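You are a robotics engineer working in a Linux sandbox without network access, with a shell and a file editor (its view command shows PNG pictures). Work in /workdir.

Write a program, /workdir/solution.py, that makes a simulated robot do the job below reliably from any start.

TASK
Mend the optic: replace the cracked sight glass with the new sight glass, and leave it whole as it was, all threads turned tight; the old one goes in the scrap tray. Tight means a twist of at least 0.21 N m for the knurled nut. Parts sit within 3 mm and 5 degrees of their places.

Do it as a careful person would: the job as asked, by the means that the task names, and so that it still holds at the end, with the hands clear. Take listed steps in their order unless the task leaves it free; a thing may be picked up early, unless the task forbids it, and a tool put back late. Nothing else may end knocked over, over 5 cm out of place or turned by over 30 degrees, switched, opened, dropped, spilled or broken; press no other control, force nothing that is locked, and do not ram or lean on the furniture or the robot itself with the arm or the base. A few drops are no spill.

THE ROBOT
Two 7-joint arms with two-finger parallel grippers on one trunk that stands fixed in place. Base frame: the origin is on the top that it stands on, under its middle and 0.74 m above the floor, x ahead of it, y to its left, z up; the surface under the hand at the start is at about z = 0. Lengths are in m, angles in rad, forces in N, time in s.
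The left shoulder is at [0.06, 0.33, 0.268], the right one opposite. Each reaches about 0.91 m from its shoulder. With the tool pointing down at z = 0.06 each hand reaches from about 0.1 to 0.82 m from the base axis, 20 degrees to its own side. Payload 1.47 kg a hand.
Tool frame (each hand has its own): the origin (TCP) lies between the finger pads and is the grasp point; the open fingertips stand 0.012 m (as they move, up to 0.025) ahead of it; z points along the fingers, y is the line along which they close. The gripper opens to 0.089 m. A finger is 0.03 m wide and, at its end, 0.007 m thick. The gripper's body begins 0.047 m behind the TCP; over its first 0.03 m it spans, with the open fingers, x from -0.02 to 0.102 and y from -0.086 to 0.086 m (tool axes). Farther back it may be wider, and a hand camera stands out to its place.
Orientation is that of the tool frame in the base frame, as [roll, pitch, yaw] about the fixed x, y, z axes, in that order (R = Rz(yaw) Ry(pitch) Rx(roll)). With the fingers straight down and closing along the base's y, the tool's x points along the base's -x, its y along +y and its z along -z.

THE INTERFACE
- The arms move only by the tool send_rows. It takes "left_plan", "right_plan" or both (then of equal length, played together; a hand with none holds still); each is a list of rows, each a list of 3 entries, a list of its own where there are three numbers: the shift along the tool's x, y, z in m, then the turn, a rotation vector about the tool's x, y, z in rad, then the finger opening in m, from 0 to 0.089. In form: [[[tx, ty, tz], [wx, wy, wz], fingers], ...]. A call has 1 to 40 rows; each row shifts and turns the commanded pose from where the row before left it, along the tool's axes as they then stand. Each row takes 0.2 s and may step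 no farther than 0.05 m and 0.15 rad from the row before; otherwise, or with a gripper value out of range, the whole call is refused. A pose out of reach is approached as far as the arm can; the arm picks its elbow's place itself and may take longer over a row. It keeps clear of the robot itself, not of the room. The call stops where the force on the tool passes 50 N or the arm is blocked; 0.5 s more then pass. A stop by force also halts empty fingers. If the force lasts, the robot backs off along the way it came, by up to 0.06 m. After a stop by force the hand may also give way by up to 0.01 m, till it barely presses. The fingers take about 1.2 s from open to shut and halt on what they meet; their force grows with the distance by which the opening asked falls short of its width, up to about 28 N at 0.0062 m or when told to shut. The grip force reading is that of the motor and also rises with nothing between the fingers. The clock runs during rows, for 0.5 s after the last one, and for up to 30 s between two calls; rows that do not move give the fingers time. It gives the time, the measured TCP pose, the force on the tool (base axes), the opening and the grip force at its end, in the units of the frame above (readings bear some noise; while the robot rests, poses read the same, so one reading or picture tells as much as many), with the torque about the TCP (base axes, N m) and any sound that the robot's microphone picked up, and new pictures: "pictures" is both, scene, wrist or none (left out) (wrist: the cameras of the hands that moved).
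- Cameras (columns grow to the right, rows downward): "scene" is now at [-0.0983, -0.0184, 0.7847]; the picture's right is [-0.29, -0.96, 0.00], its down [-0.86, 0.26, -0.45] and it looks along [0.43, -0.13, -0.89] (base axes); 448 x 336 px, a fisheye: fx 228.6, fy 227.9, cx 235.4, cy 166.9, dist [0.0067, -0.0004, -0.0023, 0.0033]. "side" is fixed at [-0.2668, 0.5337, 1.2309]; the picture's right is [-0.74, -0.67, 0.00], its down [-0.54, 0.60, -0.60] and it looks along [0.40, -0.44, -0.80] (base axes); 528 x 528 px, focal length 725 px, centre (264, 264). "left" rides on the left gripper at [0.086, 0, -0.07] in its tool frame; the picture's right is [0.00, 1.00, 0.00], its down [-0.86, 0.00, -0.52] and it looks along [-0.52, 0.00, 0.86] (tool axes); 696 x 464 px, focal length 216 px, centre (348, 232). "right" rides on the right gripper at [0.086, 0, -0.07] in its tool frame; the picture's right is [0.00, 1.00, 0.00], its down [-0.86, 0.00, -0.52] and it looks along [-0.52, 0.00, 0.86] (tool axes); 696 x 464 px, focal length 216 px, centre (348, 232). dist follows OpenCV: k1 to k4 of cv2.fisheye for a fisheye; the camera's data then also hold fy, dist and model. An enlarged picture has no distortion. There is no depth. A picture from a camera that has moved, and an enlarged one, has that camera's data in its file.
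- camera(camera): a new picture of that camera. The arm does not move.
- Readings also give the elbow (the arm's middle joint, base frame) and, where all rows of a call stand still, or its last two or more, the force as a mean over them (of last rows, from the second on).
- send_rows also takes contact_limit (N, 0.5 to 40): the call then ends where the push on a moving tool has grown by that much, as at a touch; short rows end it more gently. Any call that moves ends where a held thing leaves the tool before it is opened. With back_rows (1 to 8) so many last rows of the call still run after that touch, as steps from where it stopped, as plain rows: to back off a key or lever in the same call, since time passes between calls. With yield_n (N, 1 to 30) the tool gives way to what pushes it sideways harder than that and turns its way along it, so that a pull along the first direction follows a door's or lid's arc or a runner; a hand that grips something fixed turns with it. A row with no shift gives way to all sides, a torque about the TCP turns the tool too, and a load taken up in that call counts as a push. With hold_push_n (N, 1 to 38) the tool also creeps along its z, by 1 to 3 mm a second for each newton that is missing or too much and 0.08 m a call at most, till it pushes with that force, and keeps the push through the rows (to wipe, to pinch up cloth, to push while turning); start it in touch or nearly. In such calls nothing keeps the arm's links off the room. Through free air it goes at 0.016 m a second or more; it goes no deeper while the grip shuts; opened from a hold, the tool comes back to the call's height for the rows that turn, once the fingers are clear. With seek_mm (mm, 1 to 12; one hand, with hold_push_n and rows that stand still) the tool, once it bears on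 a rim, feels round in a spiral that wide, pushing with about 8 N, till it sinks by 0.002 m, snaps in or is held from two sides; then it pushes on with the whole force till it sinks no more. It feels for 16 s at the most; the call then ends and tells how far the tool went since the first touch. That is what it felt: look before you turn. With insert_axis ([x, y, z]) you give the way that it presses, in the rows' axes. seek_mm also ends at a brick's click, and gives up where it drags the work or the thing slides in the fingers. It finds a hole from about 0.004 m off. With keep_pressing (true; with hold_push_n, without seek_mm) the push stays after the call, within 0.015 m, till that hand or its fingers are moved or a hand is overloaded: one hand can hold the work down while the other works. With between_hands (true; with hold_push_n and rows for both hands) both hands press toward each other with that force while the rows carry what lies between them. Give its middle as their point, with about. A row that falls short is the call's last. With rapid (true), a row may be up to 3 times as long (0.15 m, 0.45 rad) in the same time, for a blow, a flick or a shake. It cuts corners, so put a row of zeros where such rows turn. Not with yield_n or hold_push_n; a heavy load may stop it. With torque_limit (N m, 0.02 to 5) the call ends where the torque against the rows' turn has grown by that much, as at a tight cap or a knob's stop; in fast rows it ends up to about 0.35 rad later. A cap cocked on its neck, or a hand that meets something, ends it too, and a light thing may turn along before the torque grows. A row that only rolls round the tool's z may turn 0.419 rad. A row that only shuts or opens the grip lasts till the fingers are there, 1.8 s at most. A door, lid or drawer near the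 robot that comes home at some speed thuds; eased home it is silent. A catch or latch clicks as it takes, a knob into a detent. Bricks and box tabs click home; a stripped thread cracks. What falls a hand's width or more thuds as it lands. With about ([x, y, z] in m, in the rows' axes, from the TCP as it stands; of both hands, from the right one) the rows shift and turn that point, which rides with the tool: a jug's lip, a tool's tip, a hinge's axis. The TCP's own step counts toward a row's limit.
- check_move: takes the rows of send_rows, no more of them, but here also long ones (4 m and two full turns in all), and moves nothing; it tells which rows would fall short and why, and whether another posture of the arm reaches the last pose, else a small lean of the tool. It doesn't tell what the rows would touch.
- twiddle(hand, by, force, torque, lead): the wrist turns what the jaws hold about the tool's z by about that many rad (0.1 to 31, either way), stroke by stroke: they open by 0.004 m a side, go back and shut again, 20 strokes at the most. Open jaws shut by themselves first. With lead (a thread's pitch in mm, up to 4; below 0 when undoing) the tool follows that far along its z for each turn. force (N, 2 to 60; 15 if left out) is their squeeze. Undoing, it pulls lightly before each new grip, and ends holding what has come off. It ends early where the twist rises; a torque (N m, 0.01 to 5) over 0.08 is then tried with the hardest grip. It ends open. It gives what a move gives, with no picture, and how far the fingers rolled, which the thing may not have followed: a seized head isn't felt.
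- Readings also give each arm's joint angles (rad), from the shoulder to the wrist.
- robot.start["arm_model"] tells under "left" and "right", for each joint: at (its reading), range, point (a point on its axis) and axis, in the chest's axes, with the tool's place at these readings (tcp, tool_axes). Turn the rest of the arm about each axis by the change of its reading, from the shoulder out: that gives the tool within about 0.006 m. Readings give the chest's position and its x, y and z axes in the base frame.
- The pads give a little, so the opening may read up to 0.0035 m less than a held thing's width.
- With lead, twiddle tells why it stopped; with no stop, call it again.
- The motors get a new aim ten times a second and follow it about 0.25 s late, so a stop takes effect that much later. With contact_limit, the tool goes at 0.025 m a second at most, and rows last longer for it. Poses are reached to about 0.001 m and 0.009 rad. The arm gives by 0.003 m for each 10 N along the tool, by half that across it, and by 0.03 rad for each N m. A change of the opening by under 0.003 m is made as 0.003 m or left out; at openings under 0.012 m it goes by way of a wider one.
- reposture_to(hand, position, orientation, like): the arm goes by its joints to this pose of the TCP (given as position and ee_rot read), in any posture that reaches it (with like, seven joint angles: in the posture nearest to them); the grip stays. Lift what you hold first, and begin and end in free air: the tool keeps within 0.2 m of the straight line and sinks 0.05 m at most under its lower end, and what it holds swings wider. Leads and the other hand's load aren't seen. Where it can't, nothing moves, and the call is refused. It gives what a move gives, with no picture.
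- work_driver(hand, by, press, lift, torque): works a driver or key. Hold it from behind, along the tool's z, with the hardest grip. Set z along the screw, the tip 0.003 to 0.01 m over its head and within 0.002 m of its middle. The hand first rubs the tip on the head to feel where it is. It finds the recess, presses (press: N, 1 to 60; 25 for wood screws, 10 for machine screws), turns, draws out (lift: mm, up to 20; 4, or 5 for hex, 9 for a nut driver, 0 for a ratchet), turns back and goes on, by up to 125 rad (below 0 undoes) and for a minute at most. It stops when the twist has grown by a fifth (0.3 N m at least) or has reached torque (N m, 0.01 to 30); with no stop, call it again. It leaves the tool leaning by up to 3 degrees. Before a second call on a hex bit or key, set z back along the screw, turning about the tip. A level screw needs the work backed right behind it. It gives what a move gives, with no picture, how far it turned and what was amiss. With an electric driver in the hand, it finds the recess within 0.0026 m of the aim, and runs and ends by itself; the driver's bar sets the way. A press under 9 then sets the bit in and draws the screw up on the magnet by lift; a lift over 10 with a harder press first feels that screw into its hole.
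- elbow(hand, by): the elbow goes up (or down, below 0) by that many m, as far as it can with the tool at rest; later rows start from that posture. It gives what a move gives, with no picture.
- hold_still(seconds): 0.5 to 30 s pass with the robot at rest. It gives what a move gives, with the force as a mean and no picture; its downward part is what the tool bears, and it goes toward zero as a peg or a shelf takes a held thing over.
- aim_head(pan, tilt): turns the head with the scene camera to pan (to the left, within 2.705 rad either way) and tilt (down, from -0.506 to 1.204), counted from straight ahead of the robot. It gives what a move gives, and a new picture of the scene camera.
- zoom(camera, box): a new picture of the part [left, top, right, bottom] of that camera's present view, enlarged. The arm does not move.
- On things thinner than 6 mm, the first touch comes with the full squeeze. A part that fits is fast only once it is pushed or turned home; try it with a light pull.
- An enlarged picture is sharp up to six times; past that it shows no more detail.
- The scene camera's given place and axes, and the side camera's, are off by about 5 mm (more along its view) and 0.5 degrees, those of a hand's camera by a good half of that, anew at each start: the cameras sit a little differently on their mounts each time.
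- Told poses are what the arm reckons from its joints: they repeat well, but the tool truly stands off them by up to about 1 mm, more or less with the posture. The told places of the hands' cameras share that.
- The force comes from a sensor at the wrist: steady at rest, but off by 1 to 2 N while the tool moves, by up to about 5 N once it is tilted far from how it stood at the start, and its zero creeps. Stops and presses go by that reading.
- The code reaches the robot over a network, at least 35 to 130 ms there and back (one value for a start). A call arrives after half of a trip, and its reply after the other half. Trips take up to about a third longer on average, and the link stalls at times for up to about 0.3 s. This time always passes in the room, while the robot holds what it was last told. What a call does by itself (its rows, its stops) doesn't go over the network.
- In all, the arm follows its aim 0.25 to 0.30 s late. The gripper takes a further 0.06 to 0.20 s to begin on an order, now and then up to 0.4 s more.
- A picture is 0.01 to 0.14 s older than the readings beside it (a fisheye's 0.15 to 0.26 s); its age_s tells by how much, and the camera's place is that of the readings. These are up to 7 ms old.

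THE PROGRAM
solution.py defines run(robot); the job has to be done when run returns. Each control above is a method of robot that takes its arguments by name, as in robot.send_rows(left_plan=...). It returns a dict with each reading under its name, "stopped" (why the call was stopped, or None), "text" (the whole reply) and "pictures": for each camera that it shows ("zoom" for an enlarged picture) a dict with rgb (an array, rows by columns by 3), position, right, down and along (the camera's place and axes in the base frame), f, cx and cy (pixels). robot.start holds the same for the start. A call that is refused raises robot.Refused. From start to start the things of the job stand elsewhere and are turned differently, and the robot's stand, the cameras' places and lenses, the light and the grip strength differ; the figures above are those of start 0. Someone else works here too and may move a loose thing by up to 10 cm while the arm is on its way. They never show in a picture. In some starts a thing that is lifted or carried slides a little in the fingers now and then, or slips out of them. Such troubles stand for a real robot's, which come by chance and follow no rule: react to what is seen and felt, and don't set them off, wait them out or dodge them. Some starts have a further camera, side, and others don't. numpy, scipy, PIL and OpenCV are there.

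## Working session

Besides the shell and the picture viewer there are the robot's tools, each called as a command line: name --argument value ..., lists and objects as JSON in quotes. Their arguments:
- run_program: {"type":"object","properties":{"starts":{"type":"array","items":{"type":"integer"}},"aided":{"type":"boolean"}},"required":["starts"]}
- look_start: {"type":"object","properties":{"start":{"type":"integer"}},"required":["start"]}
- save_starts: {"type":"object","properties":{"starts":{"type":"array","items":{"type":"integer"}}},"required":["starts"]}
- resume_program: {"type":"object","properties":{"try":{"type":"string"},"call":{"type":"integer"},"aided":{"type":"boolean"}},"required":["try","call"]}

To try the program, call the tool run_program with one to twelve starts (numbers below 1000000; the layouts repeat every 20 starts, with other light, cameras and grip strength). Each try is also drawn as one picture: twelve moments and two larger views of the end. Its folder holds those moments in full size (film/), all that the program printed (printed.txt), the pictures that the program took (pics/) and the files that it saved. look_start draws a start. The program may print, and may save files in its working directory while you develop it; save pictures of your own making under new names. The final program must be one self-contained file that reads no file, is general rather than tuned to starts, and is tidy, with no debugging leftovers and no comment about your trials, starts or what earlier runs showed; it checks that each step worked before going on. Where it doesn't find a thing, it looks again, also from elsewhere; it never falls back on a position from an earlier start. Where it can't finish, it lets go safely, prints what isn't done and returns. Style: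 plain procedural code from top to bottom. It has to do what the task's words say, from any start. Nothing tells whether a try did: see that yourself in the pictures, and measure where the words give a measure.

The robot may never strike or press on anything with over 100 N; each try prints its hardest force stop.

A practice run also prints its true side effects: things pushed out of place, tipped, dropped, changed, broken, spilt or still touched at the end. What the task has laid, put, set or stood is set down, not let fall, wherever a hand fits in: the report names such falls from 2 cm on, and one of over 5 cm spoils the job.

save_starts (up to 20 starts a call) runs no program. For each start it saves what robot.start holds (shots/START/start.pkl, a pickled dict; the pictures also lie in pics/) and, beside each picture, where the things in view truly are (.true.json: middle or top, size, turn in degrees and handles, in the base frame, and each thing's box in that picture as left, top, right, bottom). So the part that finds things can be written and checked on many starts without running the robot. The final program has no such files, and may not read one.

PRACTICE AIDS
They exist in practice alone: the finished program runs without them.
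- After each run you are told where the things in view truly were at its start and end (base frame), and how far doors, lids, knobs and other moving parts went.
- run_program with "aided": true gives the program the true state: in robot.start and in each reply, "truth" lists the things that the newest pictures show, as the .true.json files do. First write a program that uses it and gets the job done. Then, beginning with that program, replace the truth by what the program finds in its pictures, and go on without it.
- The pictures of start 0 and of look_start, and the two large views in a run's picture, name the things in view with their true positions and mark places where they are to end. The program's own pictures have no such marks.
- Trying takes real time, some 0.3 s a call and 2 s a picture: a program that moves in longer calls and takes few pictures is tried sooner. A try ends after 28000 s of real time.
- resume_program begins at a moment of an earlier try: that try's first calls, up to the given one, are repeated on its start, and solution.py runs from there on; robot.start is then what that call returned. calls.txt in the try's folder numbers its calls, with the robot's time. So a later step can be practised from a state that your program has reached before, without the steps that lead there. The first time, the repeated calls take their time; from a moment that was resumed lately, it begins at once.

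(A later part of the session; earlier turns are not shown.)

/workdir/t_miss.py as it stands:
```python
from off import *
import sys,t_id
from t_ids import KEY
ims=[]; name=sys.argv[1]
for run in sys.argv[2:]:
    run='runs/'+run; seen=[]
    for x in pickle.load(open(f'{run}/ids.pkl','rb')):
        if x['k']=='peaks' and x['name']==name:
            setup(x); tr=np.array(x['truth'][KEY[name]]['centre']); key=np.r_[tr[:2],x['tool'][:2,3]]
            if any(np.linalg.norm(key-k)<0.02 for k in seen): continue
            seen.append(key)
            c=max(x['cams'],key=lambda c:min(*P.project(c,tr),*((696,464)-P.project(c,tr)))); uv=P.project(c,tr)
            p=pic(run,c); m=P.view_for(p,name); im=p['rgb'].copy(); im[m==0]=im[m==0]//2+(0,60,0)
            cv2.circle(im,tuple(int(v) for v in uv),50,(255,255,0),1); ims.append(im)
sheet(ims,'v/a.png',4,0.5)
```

```bash
cd /workdir && grep -n -B6 -A8 "passed\|50 N\|blocked" runs/031_start99/log.txt | sed -E 's/ +/ /g; s/\[ /[/g; s/ \]/]/g' | cut -c1-260 | head -40; echo; grep -n -A42 "TEST DROP new" runs/031_start81/log.txt | sed -E 's/ +/ /g; s/\[ /[/g; s/ \]/]/g' | cut -c1-200
```

```text
198- #141 t=193 send5 {'contact_limit': 15} p=[205.3 70. 180.5] yaw=2.90 lean=[0.4 -0.2] F=[1.0, 2.1, 0.8] Tz=0.0 w=29.3 g=27.8 e=-67 
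199->> put_aside
200->>> free_spots
201->>> best_goal 
202- = best_goal at=[150. -60. 0.] yaw=216.6 lean=[0. -0.]
203->>> set_down 
204: #143 t=195 send2 p=[204.9 70.2 188.6] yaw=2.89 lean=[0.4 -0.4] F=[-0.6, 1.7, 3.1] Tz=-0.01 w=21.1 g=7.7 e=-68 STOP stopped in row 2 (left hand): the force on the tool passed its limit at 50 N (the readings are from after the stop); the commanded pose is n
205-!!! MISHAP in set_down the nut slipped out of the fingers
206->> withdraw
207: #144 t=196 send1 p=[205. 70.2 186.7] yaw=2.89 lean=[0.4 -0.4] F=[0.1, -0.3, 0.4] Tz=0.0 w=44.1 g=0.1 e=-69 ['stops so far: 1, the hardest at 50 N']
208: #145 t=198 send6 {'contact_limit': 15} p=[204.8 70.3 210.5] yaw=2.90 lean=[0.4 -0.4] F=[0.2, 0.1, 0.2] Tz=0.0 w=44.1 g=0.0 e=-72 ['stops so far: 1, the hardest at 50 N']
209->> find nut 0
210: #146 t=203 send21 p=[330.5 148.5 420.8] yaw=-0.00 lean=[-0.4 0.2] F=[-0.1, 0.0, 0.1] Tz=0.01 w=44.1 g=0.0 e=78 ['stops so far: 1, the hardest at 50 N']
211->>> take_station left 0.0 
212: #147 t=206 send10 p=[330.3 149.1 429.5] yaw=0.00 lean=[-0.3 0.2] F=[0.0, -0.3, -0.1] Tz=0.0 w=44.1 g=0.0 e=76 ['stops so far: 1, the hardest at 50 N']
213: #148 t=207 repo0 p=[329.9 150.2 419.8] yaw=-0.00 lean=[-0. -0.1] F=[0.1, -0.1, 0.6] Tz=0.0 w=44.1 g=0.0 e=15 ['stops so far: 1, the hardest at 50 N']
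214- joints [0.707, -0.468, -0.082, 1.93, -0.037, 1.676, -2.512] [-2.224, -0.073, -0.169, 1.477, -0.014, 1.74, -2.189]
215: #149 t=209 send6 p=[204.7 69.8 420.] yaw=-0.00 lean=[0.1 -0.1] F=[0.4, -0.3, 0.1] Tz=0.0 w=44.1 g=0.0 e=-38 ['stops so far: 1, the hardest at 50 N']
216: #150 t=211 send7 p=[204.9 70.5 219.7] yaw=0.00 lean=[-0.1 0.2] F=[0.0, -0.1, 0.4] Tz=0.0 w=44.1 g=0.0 e=-38 ['stops so far: 1, the hardest at 50 N']
217->>> identify nut 
218- fit#151 nut at=[205.6 70.8 146.2] yaw=0.0 lean=[0. 0.] d=[0.7 0.9 1.2] merit=24 err=[0.6 0.8 -0.8] (tilt 0 yaw -29.0) 
219- = identify at [204.9 69.9 145.] at=[205.6 70.8 146.2] yaw=0.0 lean=[0. 0.] merit=24 err=[0.6 0.8 -0.8] (tilt 0 yaw -29.0)
220->> pick nut
221->>> reach_for nut
222->>>> best_grasp nut
223- = best_grasp [-392.7 0. 0. 0.]
224: #153 t=212 send1 p=[205. 70.4 220.] yaw=0.00 lean=[-0.1 0.1] F=[0.0, 0.0, 0.5] Tz=0.0 w=44.1 g=0.0 e=-38 ['stops so far: 1, the hardest at 50 N']
225: #154 t=213 send2 p=[205.2 70.2 223.] yaw=0.00 lean=[-0.1 0.1] F=[0.2, -0.2, 0.1] Tz=0.0 w=44.1 g=0.0 e=-39 ['stops so far: 1, the hardest at 50 N']
226: #155 t=215 send4 p=[205.5 70.9 223.1] yaw=-0.39 lean=[-0.1 0.1] F=[0.1, -0.2, 0.3] Tz=0.0 w=44.1 g=0.1 e=-27 ['stops so far: 1, the hardest at 50 N']
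227- fit#156 nut at=[205.3 70.5 146.4] yaw=0.0 lean=[0. 0.] d=[-0.3 -0.3 0.2] merit=28 err=[0.3 0.5 -0.6] (tilt 0 yaw -29.0) 
228: #157 t=216 send2 p=[205.1 70. 224.4] yaw=-0.40 lean=[-0.1 0.1] F=[0.1, 0.0, 0.3] Tz=0.0 w=44.1 g=0.1 e=-27 ['stops so far: 1, the hardest at 50 N']
229- fit#158 nut at=[205.5 70.7 146.9] yaw=0.0 lean=[0. 0.] d=[0.1 0.2 0.4] merit=26 err=[0.5 0.7 -0.1] (tilt 0 yaw -29.0) 
230: #159 t=220 send13 {'contact_limit': 5} p=[205.1 70.3 172.9] yaw=-0.40 lean=[-0.1 0.1] F=[-0.2, 0.0, 0.5] Tz=0.0 w=44.1 g=0.0 e=-24 ['stops so far: 1, the hardest at 50 N']
231- fit#160 nut at=[206.6 70.1 146.] yaw=0.0 lean=[0. 0.] d=[1.1 -0.6 -0.9] merit=32 err=[1.6 0.1 -1.] (tilt 0 yaw -29.0) 
232: #161 t=221 send2 p=[205.8 69.6 172.9] yaw=-0.39 lean=[-0. 0.1] F=[0.0, 0.0, 0.4] Tz=0.0 w=44.1 g=0.1 e=-24 ['stops so far: 1, the hardest at 50 N']
233->>> unscrew_nut
234->>>> new_grip -1
235: #162 t=222 send1 p=[205.8 69.6 172.9] yaw=-0.39 lean=[-0. 0.1] F=[0.0, 0.1, 0.3] Tz=0.0 w=44.1 g=0.0 e=-24 ['stops so far: 1, the hardest at 50 N']
236: #163 t=222 send1 p=[206.5 70.3 173.] yaw=-0.70 lean=[-0.1 0.] F=[0.0, -0.2, 0.4] Tz=0.0 w=44.1 g=0.1 e=-14 ['stops so far: 1, the hardest at 50 N']
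237: #164 t=223 send1 p=[206.5 70.2 173.1] yaw=-0.70 lean=[-0.1 0.] F=[0.1, 0.0, 0.4] Tz=0.0 w=44.1 g=0.0 e=-14 ['stops so far: 1, the hardest at 50 N']

477:!!! TEST DROP new glass [254.9 120.6 153.7]
478- #331 t=449 send4 p=[254.9 120.6 153.7] yaw=-0.00 lean=[0. 0.1] F=[0.1, 0.5, 0.1] Tz=-0.01 w=28.7 g=0.0 e=-2 
479-!!! MISHAP in bring the new glass slipped out of the fingers
480->> withdraw
481- #332 t=450 send1 p=[255. 120.6 153.7] yaw=-0.00 lean=[0. 0.1] F=[0.4, 0.2, 0.3] Tz=0.0 w=54.7 g=0.1 e=-2 
482- #333 t=454 send15 {'contact_limit': 15} p=[255.4 120.1 211.3] yaw=-0.00 lean=[0.1 0.1] F=[0.3, 0.3, 0.1] Tz=-0.02 w=54.7 g=0.0 e=-1 
483->> find new glass 0
484- #334 t=456 send7 p=[330.9 150.6 419.] yaw=0.00 lean=[-0. 0.1] F=[0.4, 0.5, 0.5] Tz=0.0 w=54.7 g=0.1 e=22 
485->>> take_station left 0.0 
486- #335 t=458 send10 p=[330.7 150.7 430.] yaw=0.00 lean=[-0. 0.1] F=[0.1, 0.3, 0.2] Tz=0.0 w=54.7 g=0.1 e=22 
487- #336 t=459 repo0 p=[330.2 150. 420.1] yaw=0.00 lean=[-0. 0.1] F=[0.4, 0.2, 0.2] Tz=0.01 w=54.7 g=0.0 e=14 
488- joints [0.709, -0.463, -0.082, 1.925, -0.038, 1.679, -2.512] [-2.241, -0.072, -0.154, 1.477, -0.01, 1.738, -2.192]
489- #337 t=460 send4 p=[254.5 119.4 420.] yaw=0.00 lean=[0.1 0.1] F=[0.4, 0.6, 0.2] Tz=0.0 w=54.7 g=0.1 e=-11 
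490- #338 t=462 send7 p=[254.4 118.4 219.7] yaw=-0.00 lean=[-0.1 -0.3] F=[0.6, 0.2, 0.2] Tz=0.0 w=54.7 g=0.0 e=-10 
491->>> identify new glass 
492- fit#339 new glass at=[245.6 120.5 61.6] yaw=0.0 lean=[0. 0.] d=[-9.4 1.1 -18.4] merit=-3 err=[-9.4 0.5 -14.4] (tilt 0 yaw -92.0) 
493- = identify at [255. 119.3 80.] at=[245.6 120.5 61.6] yaw=0.0 lean=[0. 0.] merit=-3 err=[-9.4 0.5 -14.4] (tilt 0 yaw -92.0)
494->>> search new glass 0
495- #340 t=465 send7 p=[254.6 118.2 400.3] yaw=-0.00 lean=[-0.1 -0.4] F=[0.4, 0.4, 0.0] Tz=0.0 w=54.7 g=0.0 e=-11 
496- #341 t=466 send2 p=[270.8 99.6 399.7] yaw=-0.00 lean=[0. 0.3] F=[0.2, 0.0, 0.0] Tz=0.0 w=54.7 g=0.0 e=-9 
497- peaks [((0.075, 0.011), 0.27), ((0.338, 0.53), 0.25), ((0.412, 0.245), 0.21)] max 0.2695681693618527
498->>>> hover_over new glass 
499- #346 check: left hand would fall short: row 5 (row 5: the arm would meet the robot's body; short by 0.068 m and 0.0 rad; no clear posture reaches the last pose from here; i
500- #348 t=470 send8 p=[74.1 10.7 399.9] yaw=-0.79 lean=[-0.1 -0.1] F=[0.5, 0.3, 0.2] Tz=0.0 w=54.7 g=0.0 e=-59 
501- #349 t=473 send9 p=[75.7 11. 149.9] yaw=-0.78 lean=[-0.1 0.] F=[0.5, 0.6, 0.5] Tz=0.0 w=54.7 g=0.1 e=-53 
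502->>>> identify new glass 
503- = identify at [75. 11. 0.] at=[91. 0.1 23.6] yaw=62.4 tilt=84 az=63 merit=-36 err=[-155.3 -103.1 -69.6] (tilt 0 yaw -92.0)
504->>>> hover_over new glass 
505- #351 check: left hand would fall short: row 3, 4, 5 (row 3: the arm would meet the robot's body; short by 0.151 m and 0.192 rad; another posture of the arm reaches the last
506- #352 check: left hand would fall short: row 3, 4, 5 (row 3: the arm would meet the robot's body; short by 0.182 m and 0.0 rad; another posture of the arm reaches the last p
507- #353 check: left hand would fall short: row 3 (row 3: the arm would meet the robot's body; short by 0.08 m and 0.209 rad; another posture of the arm reaches the last pose)
508- #355 t=487 send3 p=[75.9 10.7 210.5] yaw=-0.78 lean=[-0.1 -0.1] F=[0.3, 0.5, 0.4] Tz=-0.01 w=54.7 g=0.1 e=-60 
509- #356 t=491 send18 p=[337.8 530.3 210.6] yaw=1.57 lean=[0.2 -0.] F=[0.3, 0.2, 0.1] Tz=0.0 w=54.7 g=0.0 e=85 
510- #357 t=492 elbo0 p=[337.8 530.3 210.5] yaw=1.57 lean=[0.2 -0.] F=[0.0, 0.7, 0.1] Tz=0.0 w=54.7 g=0.1 e=58 ['left hand out of reach, approached as far as the arm can: row 1']
511- #358 t=494 send4 p=[337.3 529.5 110.] yaw=1.58 lean=[0. -0.1] F=[0.5, 0.6, 0.1] Tz=0.0 w=54.7 g=0.1 e=37 
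512->>>> identify new glass 
513- = identify at [338. 530. 0.] at=[353.1 575.1 24.1] yaw=276.9 tilt=96 az=-82 merit=-12 err=[100.6 436.3 -72.9] (tilt 0 yaw -92.0)
514->>>> hover_over new glass 
515- #361 t=508 send13 p=[411. 245.1 109.8] yaw=0.00 lean=[-0.4 0.2] F=[0.1, 0.2, 0.3] Tz=-0.01 w=54.7 g=0.2 e=12 
516->>>> identify new glass 
517- = identify at [412. 245. 0.] at=[415.8 231.5 19.6] yaw=98.5 tilt=87 az=98 merit=-21 err=[158. 130.3 -74.4] (tilt 0 yaw -92.0)
518- #363 t=521 send10 p=[409.9 245.1 399.9] yaw=-0.00 lean=[-0.3 0.2] F=[0.0, 0.4, 0.1] Tz=-0.01 w=54.7 g=0.0 e=24 
519- #364 t=524 send10 p=[239. -19.8 398.7] yaw=-0.01 lean=[0.1 -0.] F=[0.3, 0.7, 0.3] Tz=0.0 w=54.7 g=0.1 e=-28 
```

```bash
cd /workdir && sed -n '519,$p' runs/031_start81/log.txt | grep -n -E "MISHAP|= identify|TRUTH|best_grasp \[|STOP|> (put|find|pick)" | sed -E 's/ +/ /g; s/\[ /[/g; s/ \]/]/g' | grep -v "merit=-[1-9][0-9]" | cut -c1-210 | head -70
```

```text
20: = identify at [232. -117. 0.] at=[229. -101.3 26.7] yaw=-14.9 tilt=89 az=-24 merit=7 err=[-8.6 -229. -67.9] (tilt 0 yaw -92.0)
22:>> pick new glass
25:!!! MISHAP in best_grasp the hand has no room there
29:>> find new glass 1
49: = identify at [234. -115. 0.] at=[227.3 -94.2 23.6] yaw=2.6 tilt=86 az=-4 merit=6 err=[-8.8 -215.5 -70.2] (tilt 0 yaw -92.0)
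51:>> pick new glass
54: = best_grasp [-485.4 550. -8. 0.]
61:!!! MISHAP in reach_for the new glass is being moved
65:>> find new glass 1
85: = identify at [234. -116. 0.] at=[265.8 -91.6 26.7] yaw=194.7 tilt=94 az=-163 merit=11 err=[-7.4 -217. -69.5] (tilt 0 yaw -92.0)
93:>> pick new glass
96: = best_grasp [-485.4 -300. -8. -300.]
104:!!! MISHAP in reach_for the new glass is being moved
108:>> find new glass 2
122: = identify at [296. -96. 0.] at=[299.2 -63.3 27.6] yaw=-34.9 tilt=88 az=-33 merit=-7 err=[60.1 -193.7 -66.9] (tilt 0 yaw -92.0)
126: = identify at [335. -99. 0.] at=[369.5 -93.7 27.2] yaw=172.1 tilt=95 az=172 merit=-0 err=[95.7 -211.1 -69.6] (tilt 0 yaw -92.0)
130: = identify at [241. -114. 0.] at=[225.9 -94.9 25.1] yaw=-1.1 tilt=85 az=1 merit=12 err=[-10.2 -214.6 -68.4] (tilt 0 yaw -92.0)
132:>> pick new glass
135: = best_grasp [-485.4 550. -8. 0.]
141:!!! MISHAP in reach_for the new glass is not where it was
145:>> find new glass 2
165: = identify at [235. -108. 0.] at=[226.3 -93.2 25.] yaw=2.5 tilt=86 az=2 merit=13 err=[-9.8 -212.4 -68.5] (tilt 0 yaw -92.0)
171:>> pick new glass
174:!!! MISHAP in best_grasp the hand has no room there
178:>> find new glass 3
196: = identify at [239. -115. 0.] at=[226.3 -99.1 22.7] yaw=1.5 tilt=85 az=2 merit=13 err=[-9.8 -218.4 -70.7] (tilt 0 yaw -92.0)
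200: = identify at [335. -95. 0.] at=[331. -81.6 26.4] yaw=-2.2 tilt=84 az=-5 merit=3 err=[94.9 -203.1 -66.8] (tilt 0 yaw -92.0)
202:>> pick new glass
205: = best_grasp [-485.4 550. -8. 0.]
213: TRUTH moved cracked sight glass [0.286, -0.101, 0.023] -> [0.291, -0.097, 0.023] yaw 130.0 130.0 tilt 0
216: TRUTH moved cracked sight glass [0.291, -0.097, 0.023] -> [0.295, -0.091, 0.023] yaw 130.0 132.0 tilt 0
219: TRUTH moved cracked sight glass [0.295, -0.091, 0.023] -> [0.3, -0.082, 0.023] yaw 132.0 130.0 tilt 0
220:!!! MISHAP in close_on the fingers did not close on the new glass
225:>> find new glass 3
239: = identify at [301. -82. 0.] at=[299.8 -81.9 4.1] yaw=1.7 lean=[0. 0.] merit=10 err=[44.8 -201.9 -71.9] (tilt 0 yaw -92.0)
243: = identify at [241. -114. 0.] at=[228.1 -95.1 22.] yaw=10.9 tilt=86 az=6 merit=14 err=[-8.1 -213. -71.7] (tilt 0 yaw -92.0)
247: = identify at [317. -39. 0.] at=[320.7 -51.3 21.] yaw=29.6 tilt=87 az=30 merit=-5 err=[82. -161.6 -72.9] (tilt 0 yaw -92.0)
249:>> pick new glass
252:!!! MISHAP in best_grasp the hand has no room there
256:>> find new glass 4
271: = identify at [301. -85. 0.] at=[299.6 -82.1 4.2] yaw=3.8 lean=[0. 0.] merit=10 err=[44.6 -202.1 -71.8] (tilt 0 yaw -92.0)
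279: = identify at [332. -52. 0.] at=[372.6 -55.7 24.7] yaw=180.5 tilt=96 az=-178 merit=5 err=[98.7 -176.5 -72.2] (tilt 0 yaw -92.0)
281:>> pick new glass
284: = best_grasp [3927. 550. -8. 0.]
298: TRUTH moved cracked sight glass [0.3, -0.082, 0.023] -> [0.3, -0.082, 0.037] yaw 130.0 130.0 tilt 0
301: TRUTH moved cracked sight glass [0.3, -0.082, 0.037] -> [0.301, -0.082, 0.19] yaw 130.0 130.0 tilt 0
302:>> put_aside
308: TRUTH moved cracked sight glass [0.301, -0.082, 0.19] -> [0.132, -0.079, 0.189] yaw 130.0 -72.0 tilt 0
310: TRUTH moved cracked sight glass [0.132, -0.079, 0.189] -> [0.131, -0.079, 0.064] yaw -72.0 -72.0 tilt 0
313: TRUTH moved cracked sight glass [0.131, -0.079, 0.064] -> [0.13, -0.08, 0.059] yaw -72.0 -73.0 tilt 1
315: TRUTH moved cracked sight glass [0.13, -0.08, 0.059] -> [0.13, -0.08, 0.029] yaw -73.0 -73.0 tilt 1
316: #588 t=1064 send14 {'contact_limit': 3} p=[143.1 -75.2 40.5] yaw=0.39 lean=[-26.8 -10.9] F=[1.3, -0.1, -0.5] Tz=-0.06 w=40.8 g=27.5 e=27 STOP stopped in row 9 (left hand): the force on the tool changed by 
317: TRUTH moved cracked sight glass [0.13, -0.08, 0.029] -> [0.131, -0.08, 0.019] yaw -73.0 -73.0 tilt 1
321:>> find new glass 4
341: = identify at [130. -81. 0.] at=[130.1 -79.8 0.] yaw=0.6 lean=[0. 0.] merit=56 err=[-124.9 -199.8 -76.] (tilt 0 yaw -92.0)
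343:>> pick new glass
346: = best_grasp [0. 0. 0. 0.]
359: TRUTH moved cracked sight glass [0.13, -0.08, 0.019] -> [0.13, -0.079, 0.033] yaw -73.0 -73.0 tilt 0
360:>> put_back
365: TRUTH moved cracked sight glass [0.13, -0.079, 0.033] -> [0.13, -0.08, 0.187] yaw -73.0 -75.0 tilt 0
367: TRUTH moved cracked sight glass [0.13, -0.08, 0.187] -> [0.254, 0.121, 0.187] yaw -75.0 -75.0 tilt 0
371: TRUTH moved cracked sight glass [0.254, 0.121, 0.187] -> [0.258, 0.116, 0.133] yaw -75.0 -75.0 tilt 0
372:!!! MISHAP in bring the arm did not get where it was sent
375: TRUTH moved cracked sight glass [0.258, 0.116, 0.133] -> [0.254, 0.12, 0.19] yaw -75.0 -75.0 tilt 1
376:>> put_aside
382: TRUTH moved cracked sight glass [0.254, 0.12, 0.19] -> [0.254, 0.12, 0.205] yaw -75.0 -75.0 tilt 1
384: TRUTH moved cracked sight glass [0.254, 0.12, 0.205] -> [0.369, 0.02, 0.205] yaw -75.0 -97.0 tilt 1
386: TRUTH moved cracked sight glass [0.369, 0.02, 0.205] -> [0.369, 0.021, 0.073] yaw -97.0 -97.0 tilt 1
392: TRUTH moved cracked sight glass [0.369, 0.021, 0.073] -> [0.37, 0.02, 0.059] yaw -97.0 -97.0 tilt 1
394: TRUTH moved cracked sight glass [0.37, 0.02, 0.059] -> [0.371, 0.02, 0.03] yaw -97.0 -97.0 tilt 1
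```

```bash
cd /workdir && grep -A12 "MISHAP in lower" runs/031_start94/log.txt | head -3 >/dev/null; grep -B26 "does not go down" runs/031_start94/log.txt | sed -E 's/ +/ /g; s/\[ /[/g; s/ \]/]/g' | cut -c1-330; python t_miss.py "new glass" 031_start91
```

```text
 #498 t=745 send7 p=[350.4 138.4 211.8] yaw=-0.40 lean=[-0.1 -0.] F=[-0.2, 0.1, 0.6] Tz=-0.01 w=56.0 g=0.1 e=19 
 #499 t=747 send5 p=[350.6 140.1 76.7] yaw=-0.39 lean=[-0.1 -0.] F=[-0.1, -0.1, 0.5] Tz=-0.02 w=56.0 g=0.0 e=7 
 fit#500 head at=[350.6 139.4 0.] yaw=247.3 lean=[0. 0.] d=[0.3 0.1 0.] merit=39 err=[0.6 0.4 0.] (tilt 0 yaw 157.0) 
 #501 t=748 send2 p=[350.4 139. 76.8] yaw=-0.39 lean=[0.4 0.] F=[-0.3, 0.2, 0.5] Tz=-0.01 w=56.0 g=0.0 e=7 
 fit#502 head at=[350.7 139.3 0.] yaw=247.3 lean=[0. 0.] d=[0.1 -0.1 0.] merit=39 err=[0.7 0.3 0.] (tilt 0 yaw 157.0) 
 #503 t=751 send13 {'contact_limit': 5} p=[351.2 139. 26.] yaw=-0.39 lean=[0.3 0.1] F=[-0.3, 0.2, 0.5] Tz=-0.01 w=56.0 g=0.1 e=-3 
 fit#504 head at=[350.4 139.4 0.] yaw=247.3 lean=[0. 0.] d=[-0.3 0.1 0.] merit=28 err=[0.4 0.4 -0.] (tilt 0 yaw 157.0) 
 #505 t=753 send2 p=[350.2 138.7 26.] yaw=-0.39 lean=[-0. -0.1] F=[-0.3, 0.2, 0.6] Tz=-0.01 w=56.0 g=0.1 e=-3 
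>>> close_on head
 #506 t=754 send1 p=[350.2 139.6 27.2] yaw=-0.39 lean=[-0. -0.1] F=[-0.2, 0.4, 1.0] Tz=-0.01 w=42.0 g=27.9 e=-3 
>>> lift_off
 #507 t=755 send4 {'contact_limit': 15} p=[350.9 139.5 41.2] yaw=-0.39 lean=[-0. -0.1] F=[-0.6, -0.1, 0.2] Tz=-0.01 w=42.0 g=27.7 e=0 
>> put_back
>>> lower_onto_optic
 #508 t=757 send6 p=[350.8 139.1 194.4] yaw=-0.39 lean=[-0.1 -0.] F=[-0.2, -0.1, -0.2] Tz=-0.01 w=42.0 g=28.4 e=17 
 #509 t=761 send16 p=[255.2 270.2 194.8] yaw=1.57 lean=[-0.1 0.2] F=[-0.4, -0.1, 0.1] Tz=-0.01 w=42.0 g=27.8 e=-28 
 fit#510 head at=[255.8 270.2 167.8] yaw=0.3 lean=[0.1 -0.3] d=[-0.2 -0.1 0.4] merit=35 err=[0.8 0.2 -0.2] (tilt 0 yaw -90.0) 
>>>> bring 
 #511 t=762 send2 p=[254.6 269.9 182.7] yaw=1.57 lean=[0. -0.3] F=[-0.3, 0.2, 0.1] Tz=-0.01 w=42.0 g=27.9 e=-27 
 fit#512 head at=[255.1 269.8 156.] yaw=0.2 lean=[0. 0.] d=[-0. -0. 0.] merit=35 err=[1.1 -0.2 0.] (tilt 0 yaw -90.0) 
 #513 t=767 send18 {'contact_limit': 5} p=[255. 269.9 154.3] yaw=1.57 lean=[0. -0.2] F=[-0.8, 0.6, 1.3] Tz=0.0 w=42.0 g=27.9 e=-29 STOP stopped in row 17 (left hand): the force on the tool changed by as much as was asked; the commanded pose now lies on the row's line, as far along as the tool got 
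 #514 t=771 send2 {'hold_push_n': 5, 'seek_mm': 3} p=[255.1 270.5 154.5] yaw=1.57 lean=[0.1 -0.7] F=[-0.4, -1.4, 1.0] Tz=0.0 w=42.0 g=27.9 e=-27 STOP stopped in row 2 (left hand): it sank and bears again, or is held from two sides; the commanded pose is now the measured one ['the left tool went since the first touch: [0.0001, 0.
 #515 t=772 send4 {'contact_limit': 5} p=[255.3 270.5 154.5] yaw=1.57 lean=[0.1 -0.6] F=[-0.5, -0.4, 1.4] Tz=-0.01 w=42.0 g=28.4 e=-27 STOP stopped in row 3 (left hand): the force on the tool changed by as much as was asked; the commanded pose now lies on the row's line, as far along as the tool got 
 #516 t=776 send2 {'hold_push_n': 5, 'seek_mm': 3} p=[254.9 269.3 154.3] yaw=1.57 lean=[0.3 -0.1] F=[-0.3, 1.5, 1.2] Tz=-0.01 w=42.0 g=27.9 e=-28 STOP stopped in row 2 (left hand): it sank and bears again, or is held from two sides; the commanded pose is now the measured one ['the left tool went since the first touch: [-0.0006, 
 #517 t=777 send4 {'contact_limit': 5} p=[255. 269.3 154.3] yaw=1.57 lean=[0.3 -0.1] F=[-0.9, 0.4, 1.1] Tz=-0.02 w=42.0 g=28.3 e=-28 STOP stopped in row 3 (left hand): the force on the tool changed by as much as was asked; the commanded pose now lies on the row's line, as far along as the tool got 
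 #518 t=794 send2 {'hold_push_n': 5, 'seek_mm': 3} p=[255. 270.7 154.4] yaw=1.59 lean=[-0. -1.1] F=[-1.1, -6.3, 4.4] Tz=-0.01 w=42.0 g=27.8 e=-23 ['the left tool went since the first touch: [-0.0002, 0.0015, 0.0002]']
!!! MISHAP in lower_onto_optic the head does not go down to its seat
```

View /workdir/v/a.png

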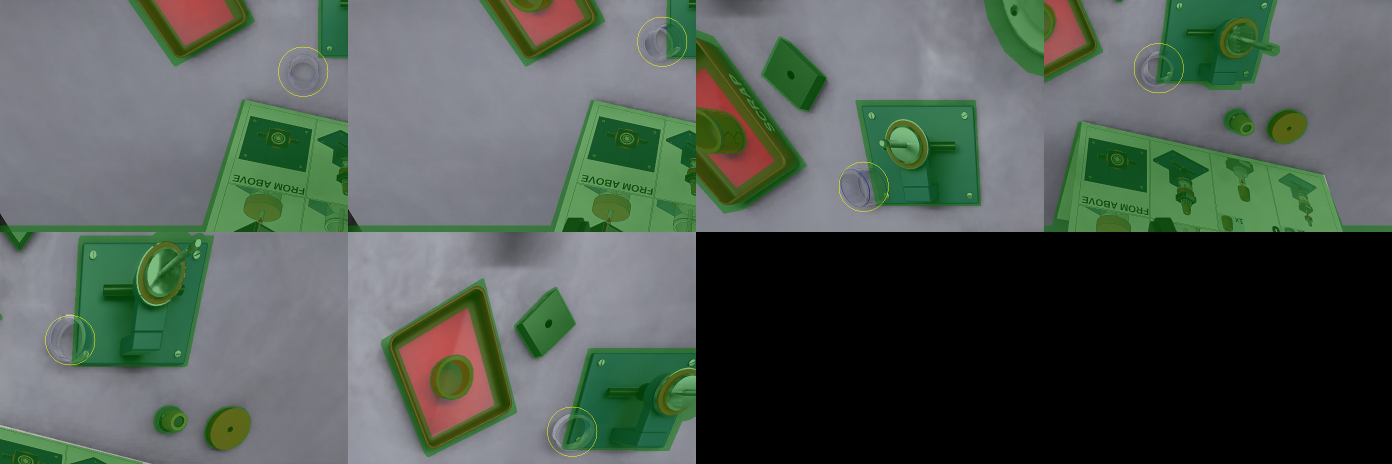

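```bash
cd /workdir && grep -B45 -A75 "does not go down" runs/031_start94/log.txt | sed -E 's/ +/ /g; s/\[ /[/g; s/ \]/]/g' | grep -E "seal|head|contact_limit|seek" | cut -c1-200 | sed -n '1,12p;26,60p'; for r in runs/02[6789]_*/log.txt runs/03*/log.txt; do grep -A9 "> lower_onto_optic" $r | grep -c seek; done | sort | uniq -c
```

```text
 fit#486 seal at=[256.2 270.7 152.6] yaw=0.1 lean=[-0.2 0.1] d=[-0.1 -0. 0.1] merit=74 err=[0.2 0.7 0.6] (tilt 0 yaw -89.0) 
 fit#488 seal at=[255. 270.5 152.6] yaw=0.1 lean=[-0.2 0.1] d=[-0. -0. 0.] merit=74 err=[0. 0.5 0.6] (tilt 0 yaw -89.0) 
 fit#490 seal at=[256. 270.7 151.] yaw=-0.4 lean=[-0.2 0.1] d=[0. 0. -0.] merit=76 err=[-0. -0.3 0.] (tilt 0 yaw -89.0) 
 #491 t=733 send23 {'contact_limit': 5} p=[255.9 270.6 159.1] yaw=0.39 lean=[0.1 0.1] F=[-1.0, 0.0, 1.1] Tz=-0.01 w=47.6 g=9.9 e=25 STOP stopped in row 12 (left hand): the force on the tool changed by
 #492 t=739 send2 {'hold_push_n': 5, 'seek_mm': 3} p=[255.6 269.9 135.] yaw=0.39 lean=[0.2 0.1] F=[-0.4, 0.1, 0.8] Tz=-0.02 w=47.6 g=10.5 e=25 STOP stopped in row 2 (left hand): it sank and bears agai
>>> check_seat seal
 fit#494 seal at=[255.3 269.9 109.] yaw=-0.4 lean=[0. 0.] d=[0.2 0. -0.2] merit=69 err=[0.3 -0.1 -0.] (tilt 0 yaw -89.0) 
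> transfer head put_back
>> pick head
>>> reach_for head
>>>> best_grasp head
 fit#500 head at=[350.6 139.4 0.] yaw=247.3 lean=[0. 0.] d=[0.3 0.1 0.] merit=39 err=[0.6 0.4 0.] (tilt 0 yaw 157.0) 
!!! MISHAP in lower_onto_optic the head does not go down to its seat
 #519 t=798 send14 {'contact_limit': 15} p=[254.3 272.3 207.5] yaw=1.59 lean=[-0.1 -0.9] F=[-0.3, 0.1, 0.0] Tz=-0.02 w=42.0 g=27.5 e=-23 
 fit#523 head at=[350.1 140.1 40.9] yaw=270.2 lean=[-0.2 -0.] d=[-0. 0. -4.3] merit=28 err=[1.1 0.1 -0.1] (tilt 0 yaw -180.0) 
 #525 t=806 send8 {'contact_limit': 4} p=[350. 139.7 40.8] yaw=-0.01 lean=[-0.3 0.1] F=[-0.5, 0.2, 0.0] Tz=-0.01 w=42.0 g=28.0 e=0 
 #526 t=809 send14 {'contact_limit': 3} p=[350.2 139.9 31.3] yaw=-0.01 lean=[-0.3 -0.] F=[-0.3, 0.2, 1.0] Tz=-0.01 w=42.0 g=27.8 e=-0 STOP stopped in row 9 (left hand): the force on the tool changed b
>> find head 0
>>> search head 0
>>>> hover_over head 
>>>> identify head 
 fit#545 head at=[351. 140.4 0.] yaw=-0.2 lean=[0. 0.] d=[0.3 0.2 0.] merit=25 err=[1. 0.4 -0.] (tilt 0 yaw 180.0) 
 fit#545 head at=[350.8 140.4 20.5] yaw=179.7 lean=[-5.5 -0.2]tilt=174 az=-178 d=[0.2 0.2 2.5] merit=32 err=[-0.1 0.4 2.5] (tilt 0 yaw 180.0) 
 fit#548 head at=[350.3 140.4 0.] yaw=89.8 lean=[0. 0.] d=[-0.3 0.2 0.] merit=16 err=[0.3 0.4 -0.] (tilt 0 yaw 180.0) 
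 fit#548 head at=[350.5 139.5 19.7] yaw=269.6 lean=[0. 0.8]tilt=179 az=88 d=[-0.2 -0.7 1.7] merit=17 err=[0.5 -0.3 1.7] (tilt 0 yaw 180.0) 
 fit#551 head at=[350.1 139.7 0.] yaw=179.8 lean=[0. 0.] d=[-0.6 -0.5 0.] merit=8 err=[0.1 -0.3 -0.] (tilt 0 yaw 180.0) 
 fit#551 head at=[352.2 139.9 21.2] yaw=-0.1 lean=[-1.9 -0.3]tilt=178 az=-172 d=[1.6 -0.3 3.2] merit=24 err=[1.9 -0.1 3.2] (tilt 0 yaw 180.0) 
 fit#554 head at=[350.6 140. -0.] yaw=269.6 lean=[0. 0.] d=[-0. -0.3 -0.] merit=47 err=[0.6 -0. 0.] (tilt 0 yaw 180.0) 
 fit#554 head at=[350.7 141.4 20.6] yaw=89.8 lean=[-0. -1.]tilt=179 az=-90 d=[0.1 1.2 2.6] merit=47 err=[0.7 1.2 2.6] (tilt 0 yaw 180.0) 
>> pick head
>>> reach_for head
>>>> best_grasp head
 fit#559 head at=[350.9 140.2 0.] yaw=269.8 lean=[0. 0.] d=[0.2 0.2 0.] merit=39 err=[0.9 0.2 0.] (tilt 0 yaw 180.0) 
 fit#561 head at=[350.3 140.2 0.] yaw=269.8 lean=[0. 0.] d=[-0.5 -0. 0.] merit=39 err=[0.3 0.2 0.] (tilt 0 yaw 180.0) 
 #562 t=869 send13 {'contact_limit': 5} p=[351. 139.7 26.9] yaw=0.00 lean=[-0.3 -0.4] F=[-0.2, -0.1, 0.7] Tz=-0.01 w=56.3 g=0.1 e=-4 
 fit#563 head at=[350.5 139.8 0.] yaw=269.8 lean=[0. 0.] d=[0.2 -0.4 0.] merit=30 err=[0.5 -0.2 0.] (tilt 0 yaw 180.0) 
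>>> close_on head
 #566 t=873 send4 {'contact_limit': 15} p=[350. 139.7 41.7] yaw=-0.01 lean=[0.1 0.2] F=[-0.3, 0.3, 0.3] Tz=-0.01 w=42.0 g=28.0 e=0 
 fit#569 head at=[255.8 269.4 167.1] yaw=0.3 lean=[-0. -0.4] d=[0.1 -0.4 0.4] merit=34 err=[0.7 0.3 0.1] (tilt 0 yaw -90.0) 
 fit#571 head at=[255.2 269.6 155.9] yaw=0.3 lean=[-0.1 0.1] d=[-0. 0. -0.] merit=32 err=[1.2 -0.4 -0.1] (tilt 0 yaw -90.0) 
 #572 t=884 send18 {'contact_limit': 5} p=[255.4 269.7 150.] yaw=1.57 lean=[0.1 -0.1] F=[-0.5, 0.3, 1.5] Tz=-0.01 w=42.0 g=28.2 e=5 STOP stopped in row 18 (left hand): the force on the tool changed by
>>> check_seat head
     31 0
      4 1
```

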